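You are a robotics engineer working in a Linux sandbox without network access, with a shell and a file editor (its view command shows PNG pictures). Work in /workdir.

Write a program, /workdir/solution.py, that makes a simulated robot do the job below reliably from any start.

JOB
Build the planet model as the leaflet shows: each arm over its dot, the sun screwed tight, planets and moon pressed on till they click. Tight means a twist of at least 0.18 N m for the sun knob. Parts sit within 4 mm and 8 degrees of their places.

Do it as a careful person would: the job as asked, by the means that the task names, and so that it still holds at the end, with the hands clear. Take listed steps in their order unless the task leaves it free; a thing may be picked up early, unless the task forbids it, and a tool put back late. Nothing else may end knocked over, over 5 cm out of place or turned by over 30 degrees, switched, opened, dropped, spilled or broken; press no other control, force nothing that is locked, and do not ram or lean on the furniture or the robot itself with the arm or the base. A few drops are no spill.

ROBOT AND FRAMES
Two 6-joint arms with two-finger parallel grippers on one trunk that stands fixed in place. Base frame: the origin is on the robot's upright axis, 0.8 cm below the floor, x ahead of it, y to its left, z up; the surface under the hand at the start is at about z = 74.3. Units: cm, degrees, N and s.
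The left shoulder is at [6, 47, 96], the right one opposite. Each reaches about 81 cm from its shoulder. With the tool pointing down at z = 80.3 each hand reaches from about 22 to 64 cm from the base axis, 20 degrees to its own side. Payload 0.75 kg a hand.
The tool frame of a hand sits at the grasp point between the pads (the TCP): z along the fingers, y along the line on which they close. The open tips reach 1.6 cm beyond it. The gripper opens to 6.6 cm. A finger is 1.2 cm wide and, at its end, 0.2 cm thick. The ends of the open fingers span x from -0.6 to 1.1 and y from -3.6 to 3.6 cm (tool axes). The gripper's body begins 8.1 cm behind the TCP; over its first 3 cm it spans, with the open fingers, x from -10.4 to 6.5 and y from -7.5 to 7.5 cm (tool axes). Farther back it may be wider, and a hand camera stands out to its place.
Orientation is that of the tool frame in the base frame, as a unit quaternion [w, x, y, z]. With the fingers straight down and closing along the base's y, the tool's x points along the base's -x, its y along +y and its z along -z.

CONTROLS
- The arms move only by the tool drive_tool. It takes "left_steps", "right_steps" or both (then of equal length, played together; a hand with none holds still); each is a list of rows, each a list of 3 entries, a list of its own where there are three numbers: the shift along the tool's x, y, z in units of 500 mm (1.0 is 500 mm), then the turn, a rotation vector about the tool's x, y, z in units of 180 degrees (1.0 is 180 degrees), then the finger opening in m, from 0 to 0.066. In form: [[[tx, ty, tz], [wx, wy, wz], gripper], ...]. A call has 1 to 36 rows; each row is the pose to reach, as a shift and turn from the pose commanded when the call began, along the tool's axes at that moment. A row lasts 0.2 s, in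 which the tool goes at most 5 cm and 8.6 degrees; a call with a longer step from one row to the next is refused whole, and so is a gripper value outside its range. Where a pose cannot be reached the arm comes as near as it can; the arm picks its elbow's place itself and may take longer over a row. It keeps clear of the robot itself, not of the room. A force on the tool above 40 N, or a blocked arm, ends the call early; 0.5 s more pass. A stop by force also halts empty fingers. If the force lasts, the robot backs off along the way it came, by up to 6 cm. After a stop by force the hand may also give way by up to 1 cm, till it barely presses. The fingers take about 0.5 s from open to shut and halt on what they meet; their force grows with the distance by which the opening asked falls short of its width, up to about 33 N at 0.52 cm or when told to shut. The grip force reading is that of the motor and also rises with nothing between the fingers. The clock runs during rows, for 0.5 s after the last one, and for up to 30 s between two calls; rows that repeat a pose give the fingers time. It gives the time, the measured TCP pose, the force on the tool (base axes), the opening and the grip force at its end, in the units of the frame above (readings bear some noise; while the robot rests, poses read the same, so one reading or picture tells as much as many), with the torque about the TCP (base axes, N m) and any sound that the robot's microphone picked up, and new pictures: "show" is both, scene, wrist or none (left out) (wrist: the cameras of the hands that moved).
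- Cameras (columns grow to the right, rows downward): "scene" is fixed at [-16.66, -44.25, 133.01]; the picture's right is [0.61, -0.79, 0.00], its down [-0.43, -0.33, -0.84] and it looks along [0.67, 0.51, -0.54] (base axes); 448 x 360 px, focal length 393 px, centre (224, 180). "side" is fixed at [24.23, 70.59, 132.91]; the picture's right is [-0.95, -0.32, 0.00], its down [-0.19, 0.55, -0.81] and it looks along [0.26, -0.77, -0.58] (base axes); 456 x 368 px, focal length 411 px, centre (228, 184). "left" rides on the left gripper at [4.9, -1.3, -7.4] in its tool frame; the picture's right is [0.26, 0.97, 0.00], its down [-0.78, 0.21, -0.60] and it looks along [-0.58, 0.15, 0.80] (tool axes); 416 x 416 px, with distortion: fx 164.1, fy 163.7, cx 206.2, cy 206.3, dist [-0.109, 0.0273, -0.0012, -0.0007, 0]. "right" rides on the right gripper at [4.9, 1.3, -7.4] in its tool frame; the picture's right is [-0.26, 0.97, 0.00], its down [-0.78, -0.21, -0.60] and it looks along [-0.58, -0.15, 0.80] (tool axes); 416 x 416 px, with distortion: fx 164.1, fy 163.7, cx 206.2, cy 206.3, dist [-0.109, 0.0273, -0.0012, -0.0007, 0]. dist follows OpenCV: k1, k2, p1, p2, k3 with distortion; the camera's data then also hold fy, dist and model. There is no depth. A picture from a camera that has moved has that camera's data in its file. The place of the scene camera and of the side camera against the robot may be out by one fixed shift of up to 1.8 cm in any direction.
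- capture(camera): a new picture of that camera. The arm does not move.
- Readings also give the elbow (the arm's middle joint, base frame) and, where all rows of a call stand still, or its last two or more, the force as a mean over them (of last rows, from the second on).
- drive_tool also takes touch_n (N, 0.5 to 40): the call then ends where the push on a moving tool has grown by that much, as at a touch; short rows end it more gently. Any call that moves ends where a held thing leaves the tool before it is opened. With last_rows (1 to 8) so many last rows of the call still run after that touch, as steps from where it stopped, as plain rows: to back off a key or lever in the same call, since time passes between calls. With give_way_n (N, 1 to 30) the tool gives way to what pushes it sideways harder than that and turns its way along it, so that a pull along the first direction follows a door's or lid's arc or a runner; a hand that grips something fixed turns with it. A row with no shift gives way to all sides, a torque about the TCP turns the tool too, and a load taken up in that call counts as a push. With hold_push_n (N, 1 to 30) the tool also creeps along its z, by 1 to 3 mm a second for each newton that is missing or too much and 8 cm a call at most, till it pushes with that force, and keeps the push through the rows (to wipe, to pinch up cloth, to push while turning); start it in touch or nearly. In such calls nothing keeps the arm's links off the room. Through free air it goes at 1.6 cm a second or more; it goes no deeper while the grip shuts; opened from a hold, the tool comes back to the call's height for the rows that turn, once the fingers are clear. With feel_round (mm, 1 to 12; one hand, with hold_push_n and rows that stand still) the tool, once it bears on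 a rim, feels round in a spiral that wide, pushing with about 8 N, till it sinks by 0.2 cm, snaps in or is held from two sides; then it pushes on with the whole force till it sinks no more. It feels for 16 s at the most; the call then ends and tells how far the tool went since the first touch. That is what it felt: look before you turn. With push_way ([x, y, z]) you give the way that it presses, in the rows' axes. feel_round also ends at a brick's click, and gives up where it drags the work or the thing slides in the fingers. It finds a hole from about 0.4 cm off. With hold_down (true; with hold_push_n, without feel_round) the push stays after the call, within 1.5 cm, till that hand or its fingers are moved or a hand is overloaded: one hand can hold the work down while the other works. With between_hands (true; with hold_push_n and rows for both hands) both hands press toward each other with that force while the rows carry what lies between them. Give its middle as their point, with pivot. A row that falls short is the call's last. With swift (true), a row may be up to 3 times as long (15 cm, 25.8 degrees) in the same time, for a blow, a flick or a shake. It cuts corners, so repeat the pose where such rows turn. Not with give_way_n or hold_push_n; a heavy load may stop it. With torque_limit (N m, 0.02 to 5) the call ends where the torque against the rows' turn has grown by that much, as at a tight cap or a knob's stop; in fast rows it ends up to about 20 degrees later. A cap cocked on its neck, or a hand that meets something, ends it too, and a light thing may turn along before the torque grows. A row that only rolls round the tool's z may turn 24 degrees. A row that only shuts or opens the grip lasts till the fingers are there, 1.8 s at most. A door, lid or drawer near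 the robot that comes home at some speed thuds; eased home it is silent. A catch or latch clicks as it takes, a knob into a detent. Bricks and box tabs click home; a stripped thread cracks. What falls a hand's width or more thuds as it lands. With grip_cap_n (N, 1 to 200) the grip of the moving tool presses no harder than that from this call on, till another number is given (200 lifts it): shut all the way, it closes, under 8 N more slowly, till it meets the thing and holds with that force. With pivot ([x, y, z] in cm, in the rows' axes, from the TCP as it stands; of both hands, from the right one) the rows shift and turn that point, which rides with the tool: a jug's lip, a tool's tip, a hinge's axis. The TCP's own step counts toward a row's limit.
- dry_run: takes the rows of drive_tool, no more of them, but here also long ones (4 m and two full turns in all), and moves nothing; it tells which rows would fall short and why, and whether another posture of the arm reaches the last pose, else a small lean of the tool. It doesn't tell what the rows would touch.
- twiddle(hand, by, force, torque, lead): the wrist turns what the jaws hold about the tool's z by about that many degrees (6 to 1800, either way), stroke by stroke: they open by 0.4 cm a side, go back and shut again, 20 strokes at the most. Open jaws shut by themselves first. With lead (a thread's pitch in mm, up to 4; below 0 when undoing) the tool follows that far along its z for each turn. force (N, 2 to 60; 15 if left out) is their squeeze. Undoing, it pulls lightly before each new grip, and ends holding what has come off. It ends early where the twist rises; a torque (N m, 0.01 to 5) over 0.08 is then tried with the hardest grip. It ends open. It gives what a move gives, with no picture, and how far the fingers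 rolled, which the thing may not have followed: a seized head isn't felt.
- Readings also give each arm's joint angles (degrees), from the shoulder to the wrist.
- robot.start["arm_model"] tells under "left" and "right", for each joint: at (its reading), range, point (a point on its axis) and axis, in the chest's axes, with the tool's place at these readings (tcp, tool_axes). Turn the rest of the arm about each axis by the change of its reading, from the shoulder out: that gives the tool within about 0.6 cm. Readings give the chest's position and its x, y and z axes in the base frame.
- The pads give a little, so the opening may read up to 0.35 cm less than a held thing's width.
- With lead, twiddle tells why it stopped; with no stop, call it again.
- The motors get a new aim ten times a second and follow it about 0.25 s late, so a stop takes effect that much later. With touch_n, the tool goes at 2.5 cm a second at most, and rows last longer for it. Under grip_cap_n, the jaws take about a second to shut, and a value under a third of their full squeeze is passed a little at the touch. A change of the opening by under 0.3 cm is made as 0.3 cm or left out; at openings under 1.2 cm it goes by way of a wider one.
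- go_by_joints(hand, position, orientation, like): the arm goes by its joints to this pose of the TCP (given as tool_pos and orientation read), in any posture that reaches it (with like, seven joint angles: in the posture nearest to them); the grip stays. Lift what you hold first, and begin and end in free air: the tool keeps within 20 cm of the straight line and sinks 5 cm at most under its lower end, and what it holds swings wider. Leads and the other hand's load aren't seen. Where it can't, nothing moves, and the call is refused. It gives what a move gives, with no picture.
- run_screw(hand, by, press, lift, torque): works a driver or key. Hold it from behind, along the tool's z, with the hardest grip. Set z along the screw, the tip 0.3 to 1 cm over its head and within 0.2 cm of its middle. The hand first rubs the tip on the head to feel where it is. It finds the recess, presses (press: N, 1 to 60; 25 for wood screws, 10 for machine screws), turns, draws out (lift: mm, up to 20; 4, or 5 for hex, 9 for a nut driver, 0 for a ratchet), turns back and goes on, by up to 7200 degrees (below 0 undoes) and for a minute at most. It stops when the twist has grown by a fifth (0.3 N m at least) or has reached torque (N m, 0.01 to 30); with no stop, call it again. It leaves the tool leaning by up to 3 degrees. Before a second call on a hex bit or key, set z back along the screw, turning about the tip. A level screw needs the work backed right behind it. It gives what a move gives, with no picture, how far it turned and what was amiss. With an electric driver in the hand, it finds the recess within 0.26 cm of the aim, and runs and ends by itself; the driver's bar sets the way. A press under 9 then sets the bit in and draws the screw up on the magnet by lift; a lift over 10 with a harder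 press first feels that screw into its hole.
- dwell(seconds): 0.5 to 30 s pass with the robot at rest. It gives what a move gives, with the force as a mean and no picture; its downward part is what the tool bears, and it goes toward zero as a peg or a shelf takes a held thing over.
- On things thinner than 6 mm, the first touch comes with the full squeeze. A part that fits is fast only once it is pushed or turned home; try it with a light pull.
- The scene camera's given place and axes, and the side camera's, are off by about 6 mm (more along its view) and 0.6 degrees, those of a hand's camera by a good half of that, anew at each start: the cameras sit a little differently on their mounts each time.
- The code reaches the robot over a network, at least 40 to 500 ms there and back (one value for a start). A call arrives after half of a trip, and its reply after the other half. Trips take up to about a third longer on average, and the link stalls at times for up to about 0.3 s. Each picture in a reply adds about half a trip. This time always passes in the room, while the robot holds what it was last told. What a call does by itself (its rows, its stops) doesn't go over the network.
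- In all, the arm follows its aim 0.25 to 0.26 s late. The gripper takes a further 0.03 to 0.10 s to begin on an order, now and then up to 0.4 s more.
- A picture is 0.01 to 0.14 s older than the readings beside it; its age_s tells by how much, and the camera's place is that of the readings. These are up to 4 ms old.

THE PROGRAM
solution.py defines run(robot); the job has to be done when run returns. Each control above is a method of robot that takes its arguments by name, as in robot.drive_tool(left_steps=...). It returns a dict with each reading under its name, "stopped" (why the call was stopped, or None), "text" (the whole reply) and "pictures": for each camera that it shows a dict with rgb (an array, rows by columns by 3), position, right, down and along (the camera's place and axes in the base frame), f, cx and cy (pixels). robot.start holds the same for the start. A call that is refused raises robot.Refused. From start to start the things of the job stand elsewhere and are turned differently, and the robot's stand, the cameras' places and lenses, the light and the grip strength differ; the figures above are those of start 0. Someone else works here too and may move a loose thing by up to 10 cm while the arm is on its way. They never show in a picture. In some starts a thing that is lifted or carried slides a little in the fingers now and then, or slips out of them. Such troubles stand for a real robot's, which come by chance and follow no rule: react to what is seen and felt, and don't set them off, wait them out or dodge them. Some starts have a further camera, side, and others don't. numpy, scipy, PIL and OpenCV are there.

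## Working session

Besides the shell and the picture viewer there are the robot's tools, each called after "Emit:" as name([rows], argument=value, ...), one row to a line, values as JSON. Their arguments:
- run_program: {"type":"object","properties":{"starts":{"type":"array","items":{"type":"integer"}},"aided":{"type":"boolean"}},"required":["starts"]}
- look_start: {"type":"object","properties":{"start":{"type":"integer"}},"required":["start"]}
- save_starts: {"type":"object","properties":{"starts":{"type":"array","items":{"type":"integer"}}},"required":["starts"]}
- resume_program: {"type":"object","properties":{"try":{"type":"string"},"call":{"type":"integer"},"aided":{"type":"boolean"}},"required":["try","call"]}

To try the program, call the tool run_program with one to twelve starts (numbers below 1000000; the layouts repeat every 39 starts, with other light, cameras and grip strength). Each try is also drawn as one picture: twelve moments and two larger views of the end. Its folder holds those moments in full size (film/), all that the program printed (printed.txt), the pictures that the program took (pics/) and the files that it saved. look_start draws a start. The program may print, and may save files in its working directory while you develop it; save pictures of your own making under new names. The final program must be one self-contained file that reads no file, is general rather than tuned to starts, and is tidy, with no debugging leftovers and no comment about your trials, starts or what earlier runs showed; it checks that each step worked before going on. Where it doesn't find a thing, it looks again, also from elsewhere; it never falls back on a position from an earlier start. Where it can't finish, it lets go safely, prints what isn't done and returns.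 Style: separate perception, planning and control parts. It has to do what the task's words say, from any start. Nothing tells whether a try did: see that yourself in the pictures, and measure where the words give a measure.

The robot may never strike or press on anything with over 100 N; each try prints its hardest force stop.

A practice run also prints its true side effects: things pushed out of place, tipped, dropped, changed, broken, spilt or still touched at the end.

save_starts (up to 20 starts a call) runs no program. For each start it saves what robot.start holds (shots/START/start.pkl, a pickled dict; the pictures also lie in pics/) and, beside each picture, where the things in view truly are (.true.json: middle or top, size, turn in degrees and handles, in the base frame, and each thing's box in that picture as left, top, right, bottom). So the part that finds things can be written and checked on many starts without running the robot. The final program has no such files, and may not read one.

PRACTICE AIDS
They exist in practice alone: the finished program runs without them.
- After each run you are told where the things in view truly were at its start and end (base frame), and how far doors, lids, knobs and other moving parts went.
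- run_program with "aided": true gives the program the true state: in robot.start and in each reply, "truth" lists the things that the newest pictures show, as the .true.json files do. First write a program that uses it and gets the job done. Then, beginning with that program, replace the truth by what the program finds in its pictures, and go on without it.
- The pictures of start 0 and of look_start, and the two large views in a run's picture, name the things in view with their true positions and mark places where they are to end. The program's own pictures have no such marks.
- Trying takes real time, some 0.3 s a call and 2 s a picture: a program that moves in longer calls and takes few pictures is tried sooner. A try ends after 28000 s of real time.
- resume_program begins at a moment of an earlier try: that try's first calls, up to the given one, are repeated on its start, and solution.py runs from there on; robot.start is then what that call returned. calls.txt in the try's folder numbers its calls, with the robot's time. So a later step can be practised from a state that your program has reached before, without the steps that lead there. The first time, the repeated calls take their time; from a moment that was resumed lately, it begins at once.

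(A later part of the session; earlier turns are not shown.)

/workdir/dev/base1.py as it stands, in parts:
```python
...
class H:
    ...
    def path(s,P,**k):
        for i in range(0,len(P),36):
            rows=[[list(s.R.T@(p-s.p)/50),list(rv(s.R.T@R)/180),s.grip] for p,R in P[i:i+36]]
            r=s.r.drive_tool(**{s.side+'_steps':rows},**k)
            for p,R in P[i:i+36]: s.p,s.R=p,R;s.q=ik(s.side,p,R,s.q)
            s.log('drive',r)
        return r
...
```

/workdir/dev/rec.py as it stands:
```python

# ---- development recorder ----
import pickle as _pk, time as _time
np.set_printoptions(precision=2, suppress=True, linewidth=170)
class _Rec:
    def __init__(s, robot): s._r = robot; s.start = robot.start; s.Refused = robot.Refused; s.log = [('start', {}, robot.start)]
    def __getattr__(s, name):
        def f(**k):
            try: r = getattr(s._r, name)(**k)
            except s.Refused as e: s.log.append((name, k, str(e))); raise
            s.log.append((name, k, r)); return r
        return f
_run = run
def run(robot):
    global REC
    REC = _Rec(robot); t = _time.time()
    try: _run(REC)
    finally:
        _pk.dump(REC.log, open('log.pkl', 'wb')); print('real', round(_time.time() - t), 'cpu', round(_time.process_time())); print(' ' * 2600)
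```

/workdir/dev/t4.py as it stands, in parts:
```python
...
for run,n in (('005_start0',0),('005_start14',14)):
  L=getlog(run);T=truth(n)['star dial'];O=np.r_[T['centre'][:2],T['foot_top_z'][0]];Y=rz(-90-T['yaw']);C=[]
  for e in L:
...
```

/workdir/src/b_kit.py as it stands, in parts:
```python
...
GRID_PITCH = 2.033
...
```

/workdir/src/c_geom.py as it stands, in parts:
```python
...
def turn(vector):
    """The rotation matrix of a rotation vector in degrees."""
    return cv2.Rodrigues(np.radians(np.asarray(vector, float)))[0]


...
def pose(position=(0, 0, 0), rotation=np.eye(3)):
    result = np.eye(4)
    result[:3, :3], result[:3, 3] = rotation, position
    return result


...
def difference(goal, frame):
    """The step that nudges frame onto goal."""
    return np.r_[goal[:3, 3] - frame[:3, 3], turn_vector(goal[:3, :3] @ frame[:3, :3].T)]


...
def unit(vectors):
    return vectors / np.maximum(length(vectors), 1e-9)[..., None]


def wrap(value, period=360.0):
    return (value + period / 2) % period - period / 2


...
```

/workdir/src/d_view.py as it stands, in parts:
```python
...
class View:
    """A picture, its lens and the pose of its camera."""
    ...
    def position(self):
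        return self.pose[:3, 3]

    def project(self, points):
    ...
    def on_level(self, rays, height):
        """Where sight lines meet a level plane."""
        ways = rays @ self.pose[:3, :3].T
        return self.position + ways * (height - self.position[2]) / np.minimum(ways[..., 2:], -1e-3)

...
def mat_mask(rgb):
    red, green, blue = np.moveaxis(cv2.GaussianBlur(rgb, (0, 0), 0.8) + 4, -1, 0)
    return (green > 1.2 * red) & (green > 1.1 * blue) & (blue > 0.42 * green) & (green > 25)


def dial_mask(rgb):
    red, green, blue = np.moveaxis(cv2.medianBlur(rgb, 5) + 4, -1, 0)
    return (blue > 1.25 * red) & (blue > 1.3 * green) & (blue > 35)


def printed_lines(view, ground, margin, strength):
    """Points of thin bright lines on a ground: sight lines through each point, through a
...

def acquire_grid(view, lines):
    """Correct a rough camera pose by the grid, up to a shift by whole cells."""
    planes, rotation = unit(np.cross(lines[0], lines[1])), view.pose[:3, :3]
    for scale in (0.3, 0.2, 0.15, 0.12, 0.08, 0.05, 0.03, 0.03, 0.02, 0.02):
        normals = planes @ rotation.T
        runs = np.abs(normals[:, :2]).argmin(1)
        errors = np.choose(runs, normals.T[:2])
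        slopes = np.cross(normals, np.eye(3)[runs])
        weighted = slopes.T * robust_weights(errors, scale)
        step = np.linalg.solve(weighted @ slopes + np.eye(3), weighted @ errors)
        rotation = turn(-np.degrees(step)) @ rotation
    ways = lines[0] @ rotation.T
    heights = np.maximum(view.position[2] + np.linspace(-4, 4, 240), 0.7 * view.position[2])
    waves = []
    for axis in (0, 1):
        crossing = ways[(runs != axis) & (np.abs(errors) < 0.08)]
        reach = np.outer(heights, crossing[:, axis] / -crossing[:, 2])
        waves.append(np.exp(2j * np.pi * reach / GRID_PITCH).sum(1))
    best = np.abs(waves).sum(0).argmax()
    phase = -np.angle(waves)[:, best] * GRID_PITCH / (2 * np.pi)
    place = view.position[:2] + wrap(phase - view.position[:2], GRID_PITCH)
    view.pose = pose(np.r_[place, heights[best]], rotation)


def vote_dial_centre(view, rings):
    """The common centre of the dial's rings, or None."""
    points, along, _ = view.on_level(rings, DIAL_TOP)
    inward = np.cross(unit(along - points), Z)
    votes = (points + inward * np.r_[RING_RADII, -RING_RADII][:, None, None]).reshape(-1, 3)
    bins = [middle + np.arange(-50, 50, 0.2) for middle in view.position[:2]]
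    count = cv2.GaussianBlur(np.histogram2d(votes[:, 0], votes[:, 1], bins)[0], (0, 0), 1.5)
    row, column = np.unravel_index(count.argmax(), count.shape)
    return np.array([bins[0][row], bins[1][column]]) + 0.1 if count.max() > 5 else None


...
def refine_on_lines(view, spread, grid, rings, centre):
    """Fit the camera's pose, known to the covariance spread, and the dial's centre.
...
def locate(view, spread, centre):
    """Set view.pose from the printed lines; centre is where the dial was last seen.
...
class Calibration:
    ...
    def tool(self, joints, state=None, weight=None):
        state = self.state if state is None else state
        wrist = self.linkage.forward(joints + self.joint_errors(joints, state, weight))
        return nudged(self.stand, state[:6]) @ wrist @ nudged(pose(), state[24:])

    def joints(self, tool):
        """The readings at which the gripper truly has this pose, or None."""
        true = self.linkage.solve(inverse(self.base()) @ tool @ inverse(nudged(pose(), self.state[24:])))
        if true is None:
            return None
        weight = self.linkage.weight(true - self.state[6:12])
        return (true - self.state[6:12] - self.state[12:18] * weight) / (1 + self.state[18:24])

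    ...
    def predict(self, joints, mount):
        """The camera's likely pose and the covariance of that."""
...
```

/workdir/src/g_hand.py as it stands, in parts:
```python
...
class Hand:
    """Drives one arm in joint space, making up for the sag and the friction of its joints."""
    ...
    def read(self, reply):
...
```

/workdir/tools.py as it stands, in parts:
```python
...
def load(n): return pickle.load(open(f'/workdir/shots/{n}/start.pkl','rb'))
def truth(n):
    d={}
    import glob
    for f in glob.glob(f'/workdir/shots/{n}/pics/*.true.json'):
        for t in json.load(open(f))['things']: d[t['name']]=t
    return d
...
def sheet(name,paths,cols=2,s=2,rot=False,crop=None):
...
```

View /workdir/tmp/a.png

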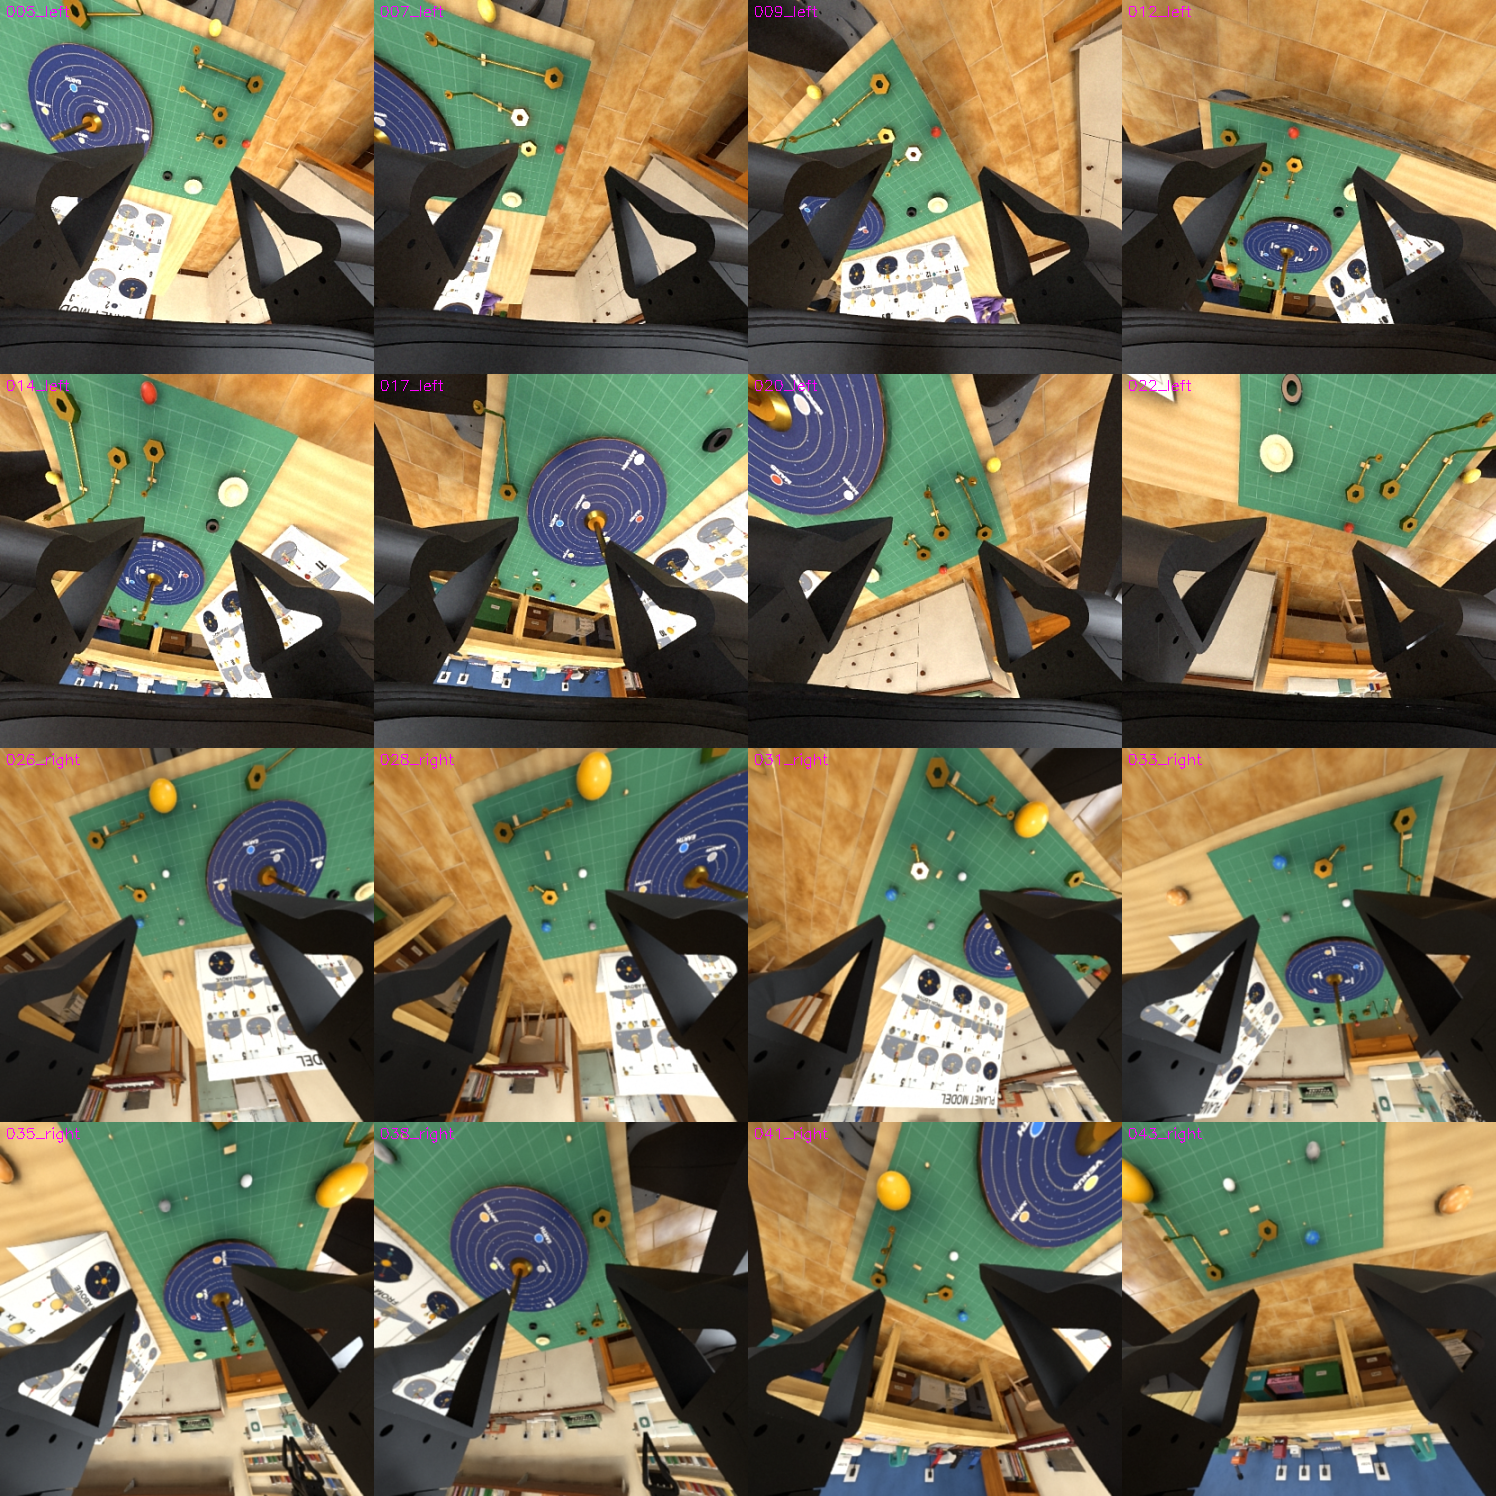

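```bash
cd /workdir && cat > dev/lib.py <<'EOF'
import sys,glob,pickle,time
sys.path.insert(0,'/workdir')
from tools import *
for f in sorted(glob.glob('/workdir/src/*.py')): exec(compile(open(f).read(),f,'exec'))
np.set_printoptions(precision=2, suppress=True, linewidth=170)
def getlog(r):
    return pickle.load(open(sorted(glob.glob(f'/workdir/runs/{r}*/log.pkl'))[0] if 'start' not in r else f'/workdir/runs/{r}/log.pkl','rb'))
class Fake:
    class Refused(Exception): pass
    def __init__(s,log): s.start=log[0][2]
def frames(log,side,stand=None):
    h=Hand(Fake(log),side,pose([-50,0,-74.3]) if stand is None else stand);out=[]
    for n,k,r in log[1:]:
        if isinstance(r,str): continue
        if f'{side}_tool_pos' in r: h.read(r)
        if side in (r.get('pictures') or {}): out.append((h.joints.copy(),h.width,View(r['pictures'][side])))
    return h,out
EOF
cat > dev/u1.py <<'EOF'
from lib import *
from scipy.optimize import least_squares
log=getlog('007')
for side in('left','right'):
    h,F=frames(log,side);obs=[]
    for q,w,v in F:
        v.pose,sp=h.calibration.predict(q,h.mount);g=v.pose
        fix=locate(v,sp,np.array([0.2,-8.14]))
        print(side,q,difference(v.pose,g),None if fix is None else fix.centre)
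        if fix: obs.append((q,v.pose,fix.information))
    c=h.calibration
    def res(x): return np.r_[np.concatenate([difference(P,c.tool(q,x)@h.mount)/np.r_[[.05]*3,[.15]*3] for q,P,I in obs]),x/np.maximum(c.PRIOR,1e-4)]
    x=least_squares(res,np.zeros(30)).x
    print(x.reshape(5,6));print(np.array([difference(P,c.tool(q,x)@h.mount) for q,P,I in obs]))
EOF
cd dev && python3 u1.py
```

```text
left [-41.23  30.18  61.18  -0.13  89.13 -41.34] [-0.77 -1.01  1.53 -5.07 -0.31  1.36] None
left [-33.65  15.    94.56   3.58  73.61 -32.34] [ 0.07 -2.87  1.45 -1.58  1.38  1.9 ] [ 0.25 -8.13]
left [-28.49  19.27  89.1    3.72  75.3   17.78] [0. 0. 0. 0. 0. 0.] None
left [-24.19  25.67  82.94   3.4   74.66  67.  ] [0. 0. 0. 0. 0. 0.] None
left [-28.13  42.01  53.44  -5.35  83.73  63.88] [ 0.19 -2.18  1.24 -1.79  1.57  1.33] [ 0.2  -8.14]
left [-53.4   47.06  42.08  -0.74  82.12  28.11] [-0.01 -2.59  1.28 -1.04  2.21  1.21] [ 0.22 -8.15]
left [-46.68  29.74  76.23   2.15  76.78 -90.04] [ 0.51 -3.07  1.4  -1.04  1.32  1.87] [ 0.22 -8.14]
left [ -26.41   38.57   60.27    1.58   81.47 -115.03] [0. 0. 0. 0. 0. 0.] None
[[ 2.27 -5.94 -8.43 -0.36 -0.15  4.19]
 [ 0.3  -5.2  -9.03 -1.62 18.76  1.31]
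 [-0.    0.32 -1.75 -0.12  0.07  0.  ]
 [ 0.03  0.03  0.03  0.   -0.04 -0.01]
 [-0.36  0.55 -1.4   1.16 -0.03  0.01]]
[[-0.09  0.43 -0.14 -1.97 -0.68  0.26]
 [-0.2  -0.06  0.08  0.87  0.25 -1.06]
 [ 0.19 -0.02  0.08  0.   -0.11  0.26]
 [-0.21 -0.19 -0.04  0.46  0.24  0.23]
 [ 0.31 -0.16  0.01  0.7   0.58  0.35]]
right [33.15 19.87 77.75  0.25 82.77 33.01] [ 0.49 -3.73  0.92  3.04  1.9   0.72] [ 0.21 -8.13]
right [28.55 11.85 97.86 -3.68 69.73 29.81] [ 0.39 -3.85  0.69  2.88  1.82  0.22] [ 0.23 -8.12]
right [ 23.71  18.    89.78  -3.21  73.13 -19.89] [ 0.24 -3.77  0.47  3.12  1.4   0.32] None
right [ 19.46  24.25  83.89  -3.72  71.86 -69.14] [ 0.15 -3.85  0.25  3.13  0.99  0.35] [ 0.21 -8.12]
right [ 24.35  38.36  58.49   5.89  79.48 -66.22] [ 0.34 -3.72  0.49  3.1   1.06  0.84] [ 0.21 -8.16]
right [ 46.02  25.78  77.3    2.27  68.52 -34.81] [ 0.16 -3.41  0.63  2.18  1.99  0.26] [ 0.24 -8.13]
right [34.44 14.75 97.96 -3.45 67.16 80.08] [ 0.49 -3.97  0.85  2.7   2.02 -0.06] [ 0.22 -8.12]
right [ 16.42  28.75  76.62  -3.67  74.94 107.39] [0. 0. 0. 0. 0. 0.] None
[[ 0.93 -3.47  2.13  0.26  0.02 -1.04]
 [-0.07  0.64 -0.53  3.31 -0.95 -2.14]
 [ 0.   -0.   -0.04 -0.07  0.1  -0.  ]
 [ 0.01  0.    0.01  0.    0.    0.  ]
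 [-0.21  0.17  0.88  0.02  0.13 -0.02]]
[[-0.    0.03  0.06  0.    0.03 -0.05]
 [-0.03 -0.07 -0.06  0.03  0.02  0.12]
 [-0.05 -0.03 -0.03  0.1  -0.09  0.09]
 [ 0.03  0.02 -0.    0.06 -0.14  0.1 ]
 [ 0.03 -0.03  0.01 -0.09  0.19  0.07]
 [-0.03  0.07  0.01 -0.1   0.03 -0.31]
 [ 0.05  0.    0.02 -0.05  0.03  0.02]]
```

```bash
cd /workdir/dev && cat > u2.py <<'EOF'
from lib import *
log=getlog('007')
ims=[]
for side in('left','right'):
    h,F=frames(log,side)
    for i,(q,w,v) in enumerate(F):
        v.pose,sp=h.calibration.predict(q,h.mount);g=v.pose
        grid = printed_lines(v, mat_mask(v.rgb), 7, 0.006);rings = printed_lines(v, dial_mask(v.rgb), 3, 0.03)
        acquire_grid(v,grid);a=difference(v.pose,g);c=vote_dial_centre(v,rings)
        found,I,n=refine_on_lines(v,4*sp,grid,rings,np.array([.2,-8.1]) if c is None else c)
        print(side,i,a,difference(v.pose,g),c,n,grid.shape[1],rings.shape[1])
        if side=='left' and i in(0,3):
            im=cv2.resize(v.rgb.astype(np.uint8),None,fx=2,fy=2)
            for p in v.project(v.on_level(grid[0],0)): cv2.circle(im,tuple(np.round(p*2+.5).astype(int)),0,(255,0,0))
            ims.append(im)
sheet('a',ims,2,1)
EOF
python3 u2.py
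```

```text
left 0 [ 0.91 -0.75  1.82 -5.52 -0.83  1.42] [ 1.27 -1.01  1.53 -5.07 -0.31  1.36] [ 2.46 -8.55] [np.int64(1796), np.int64(392)] 4159 1149
left 1 [ 0.32  0.24 -0.79 -8.44 -2.1   2.24] [ 2.1  -2.87  1.45 -1.58  1.38  1.9 ] [ 2.78 -8.65] [np.int64(1920), np.int64(466)] 3316 502
left 2 [ 0.01  0.92  0.08 -5.12 -2.08  2.08] [ 1.96 -0.31  1.24 -2.24  1.51  1.77] None [np.int64(1526), np.int64(78)] 2423 247
left 3 [  0.43   0.06  -3.06 -17.7    2.08   0.12] [  1.14  -0.24  -2.8  -17.09   4.02   0.62] None [np.int64(455), np.int64(0)] 2024 633
left 4 [ 0.53  0.51  0.99 -3.2   2.37  1.65] [ 0.19 -0.15  1.24 -1.79  1.57  1.33] [ 0.46 -6.49] [np.int64(2609), np.int64(430)] 4821 696
left 5 [-0.45  0.14  0.85 -2.38  1.18  1.01] [-0.01 -0.56  1.28 -1.04  2.21  1.21] [ 0.14 -6.02] [np.int64(2675), np.int64(1288)] 4874 1425
left 6 [-0.6   0.96  0.95 -0.99 -1.08  1.65] [ 0.51  0.99  1.4  -1.04  1.32  1.87] [ 0.07 -4.15] [np.int64(2016), np.int64(1090)] 3284 1213
left 7 [-0.42 -0.84  1.19 -0.95  2.25  1.21] [-1.08 -0.56  1.45 -1.49  0.87  1.61] None [np.int64(3154), np.int64(0)] 5330 0
right 0 [0.28 0.69 1.09 2.5  1.55 0.77] [0.49 0.34 0.92 3.04 1.9  0.72] [ 0.11 -4.05] [np.int64(3175), np.int64(952)] 4414 1061
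right 1 [-0.12 -0.05  0.12  3.63 -3.31 -0.11] [2.42 0.22 0.69 2.88 1.82 0.22] [ 2.31 -3.66] [np.int64(2438), np.int64(916)] 3270 1105
right 2 [-0.4   0.34  0.38  3.04  0.15  0.45] [0.24 0.29 0.47 3.12 1.4  0.32] [ 0.25 -3.88] [np.int64(2926), np.int64(249)] 3872 318
right 3 [ 0.17 -0.25  0.05  4.19  1.04  0.25] [0.15 0.22 0.25 3.13 0.99 0.35] [ 0.26 -3.75] [np.int64(2144), np.int64(550)] 3048 762
right 4 [0.41 0.42 0.49 2.94 1.21 0.73] [0.34 0.34 0.49 3.1  1.06 0.84] [ 0.18 -4.16] [np.int64(3344), np.int64(592)] 4469 801
right 5 [-0.3   0.71  0.38  2.06  1.06  0.44] [0.16 0.66 0.63 2.18 1.99 0.26] [ 0.16 -4.02] [np.int64(2734), np.int64(1325)] 3598 1474
right 6 [ 0.26  0.72  0.62  1.36  1.53 -0.06] [ 0.49  0.1   0.85  2.7   2.02 -0.06] [ 0.05 -4.19] [np.int64(2346), np.int64(1077)] 3214 1220
right 7 [ 0.5  -0.24  0.79  3.12  1.09  0.32] [ 0.54 -0.46  0.74  3.6   1.16  0.3 ] None [np.int64(3333), np.int64(0)] 4267 2
```

```bash
cd /workdir && python3 - <<'EOF'
s=open('src/d_view.py').read()
a=s.index('def acquire_grid');b=s.index('def vote_dial_centre')
s=s[:a]+'''def convergence(ways, direction):
    """How sharply sight lines gather on straight lines that run in a direction."""
    side = unit(np.cross(Z, direction))
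    angles = np.degrees(np.arctan2(ways @ side, ways @ np.cross(side, direction)))
    counts = np.bincount(((angles + 180) * 4).astype(int)).astype(float)
    return np.square(ndimage.gaussian_filter1d(counts, 1.5, order=1)).sum()


def acquire_grid(view, lines):
    """Correct a rough camera pose by the grid, up to a shift by whole cells."""
    rotation = view.pose[:3, :3]
    runs = np.abs((np.cross(lines[0], lines[1]) @ rotation.T)[:, :2]).argmin(1)
    for swings in (np.arange(-14, 14.1), np.arange(-2, 2.1, 0.25)):
        scores = []
        for axis in (0, 1):
            ways = lines[0, runs == axis] @ rotation.T
            scores.append([[convergence(ways, turn(Z * yaw + np.eye(3)[1 - axis] * tip)[:, axis])
                            for tip in swings] for yaw in swings])
        yaw = np.max(scores, 2).sum(0).argmax()
        about_y, about_x = np.argmax(scores, 2)[:, yaw]
        rotation = turn(-swings[[about_x, about_y, yaw]]) @ rotation
    heights = np.maximum(view.position[2] + np.linspace(-4, 4, 240), 0.7 * view.position[2])
    waves = []
    for axis in (0, 1):
        crossing = lines[0, runs != axis] @ rotation.T
        reach = np.outer(heights, crossing[:, axis] / -crossing[:, 2])
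        waves.append(np.exp(2j * np.pi * reach / GRID_PITCH).sum(1))
    best = np.abs(waves).sum(0).argmax()
    phase = -np.angle(waves)[:, best] * GRID_PITCH / (2 * np.pi)
    place = view.position[:2] + wrap(phase - view.position[:2], GRID_PITCH)
    view.pose = pose(np.r_[place, heights[best]], rotation)


'''+s[b:]
open('src/d_view.py','w').write(s)
EOF
cd dev && time python3 u2.py
```

```text
left 0 [ 0.13 -0.9   1.56 -1.75  1.24  1.26] [ 0.22 -0.91  1.6  -1.71  1.37  1.24] [ 0.28 -6.11] [np.int64(2657), np.int64(1002)] 4159 1149
left 1 [-0.14  0.73  1.56 -0.75  1.    2.  ] [ 0.07  1.19  1.45 -1.56  1.38  1.9 ] [ 0.12 -3.96] [np.int64(1920), np.int64(466)] 3316 502
left 2 [ 0.35 -0.52  1.49 -1.72  2.24  1.54] [-0.07 -0.44  1.31 -1.95  1.5   1.76] [ 0.01 -6.05] [np.int64(1535), np.int64(172)] 2423 247
left 3 [-0.05 -0.25  1.39 -1.24  1.51  1.75] [ 0.05 -0.08  1.17 -1.67  1.66  1.67] [ 0.13 -5.93] [np.int64(1046), np.int64(325)] 2024 633
left 4 [ 0.15 -0.04  1.26 -2.01  1.5   1.24] [ 0.19 -0.15  1.24 -1.79  1.57  1.33] [ 0.09 -6.24] [np.int64(2608), np.int64(430)] 4821 696
left 5 [ 0.26 -0.58  1.36 -1.    2.75  1.26] [-0.01 -0.56  1.28 -1.04  2.21  1.21] [ 0.25 -6.14] [np.int64(2675), np.int64(1288)] 4874 1425
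left 6 [ 0.45 -0.93  1.42 -1.26  1.23  1.76] [ 0.51 -1.04  1.4  -1.05  1.32  1.87] [ 0.12 -6.04] [np.int64(2015), np.int64(1090)] 3284 1213
left 7 [ 1.01 -0.55  1.46 -1.5   0.99  1.51] [ 0.95 -0.56  1.45 -1.49  0.87  1.61] None [np.int64(3154), np.int64(0)] 5330 0
right 0 [0.54 0.36 0.95 3.01 1.99 0.72] [0.49 0.34 0.92 3.04 1.91 0.72] [ 0.17 -3.98] [np.int64(3174), np.int64(952)] 4414 1061
right 1 [0.24 0.43 0.69 2.5  1.51 0.24] [0.39 0.22 0.69 2.88 1.82 0.22] [ 0.27 -4.18] [np.int64(2436), np.int64(917)] 3270 1105
right 2 [-0.11  0.36  0.45  3.    0.76  0.22] [0.24 0.29 0.47 3.12 1.4  0.32] [ 0.14 -4.06] [np.int64(2926), np.int64(249)] 3872 318
right 3 [-0.11  0.36  0.38  2.75  0.5   0.24] [0.15 0.22 0.25 3.13 0.99 0.35] [ 0.18 -4.14] [np.int64(2145), np.int64(550)] 3048 762
right 4 [0.05 0.5  0.65 2.75 0.5  0.76] [0.34 0.34 0.49 3.1  1.06 0.84] [ 0.23 -4.07] [np.int64(3344), np.int64(592)] 4469 801
right 5 [0.79 0.73 0.92 2.   3.25 0.26] [0.16 0.66 0.63 2.18 1.99 0.26] [ 0.25 -4.  ] [np.int64(2734), np.int64(1325)] 3598 1474
right 6 [ 0.37  0.54  0.65  1.75  1.75 -0.02] [ 0.49  0.1   0.85  2.7   2.02 -0.06] [-0.04 -4.17] [np.int64(2347), np.int64(1077)] 3214 1220
right 7 [ 0.22 -0.42  0.85  3.5   0.51  0.23] [ 0.53 -0.47  0.74  3.61  1.16  0.3 ] None [np.int64(3333), np.int64(0)] 4267 2
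real	0m5.287s
user	0m5.283s
sys	0m0.133s
```

```bash
cd /workdir && python3 - <<'EOF'
from tools import *
for n in (0,6,10,15,24,31,35):
    t=truth(n);d=t['star dial']
    print(n,d['centre'],d['yaw'],[(k,v['centre'],v['size'],v['yaw']) for k,v in t.items() if not any(w in k for w in('arm','ball','dial','collar','sun'))])
s=open('dev/x_survey.py').read()
a=s.index('[(-6,14');b=s.index(']):',a)
s=s[:a]+'[(-10,6,20,100,-10),(-6,12,24,180,0),(0,18,19,70,-10),(-10,20,18,225,0),(-8,24,20,180,0),(-4,26,20,135,0),(0,30,19,90,0),(3,30,18,270,0)'+s[b:]
open('dev/x_survey.py','w').write(s)
EOF
cat src/*.py dev/x_survey.py dev/rec.py > solution.py
```

```text
0 [46.3, -3.0, 81.4] -95.0 []
6 [50.0, -4.9, 80.2] -90.0 []
10 [51.4, 5.3, 80.3] 2.0 []
15 [54.5, -0.1, 81.0] 101.0 []
24 [48.6, 3.6, 79.9] -174.0 []
31 [50.6, 1.9, 81.0] 179.0 []
35 [51.0, 3.4, 79.8] -93.0 []
```

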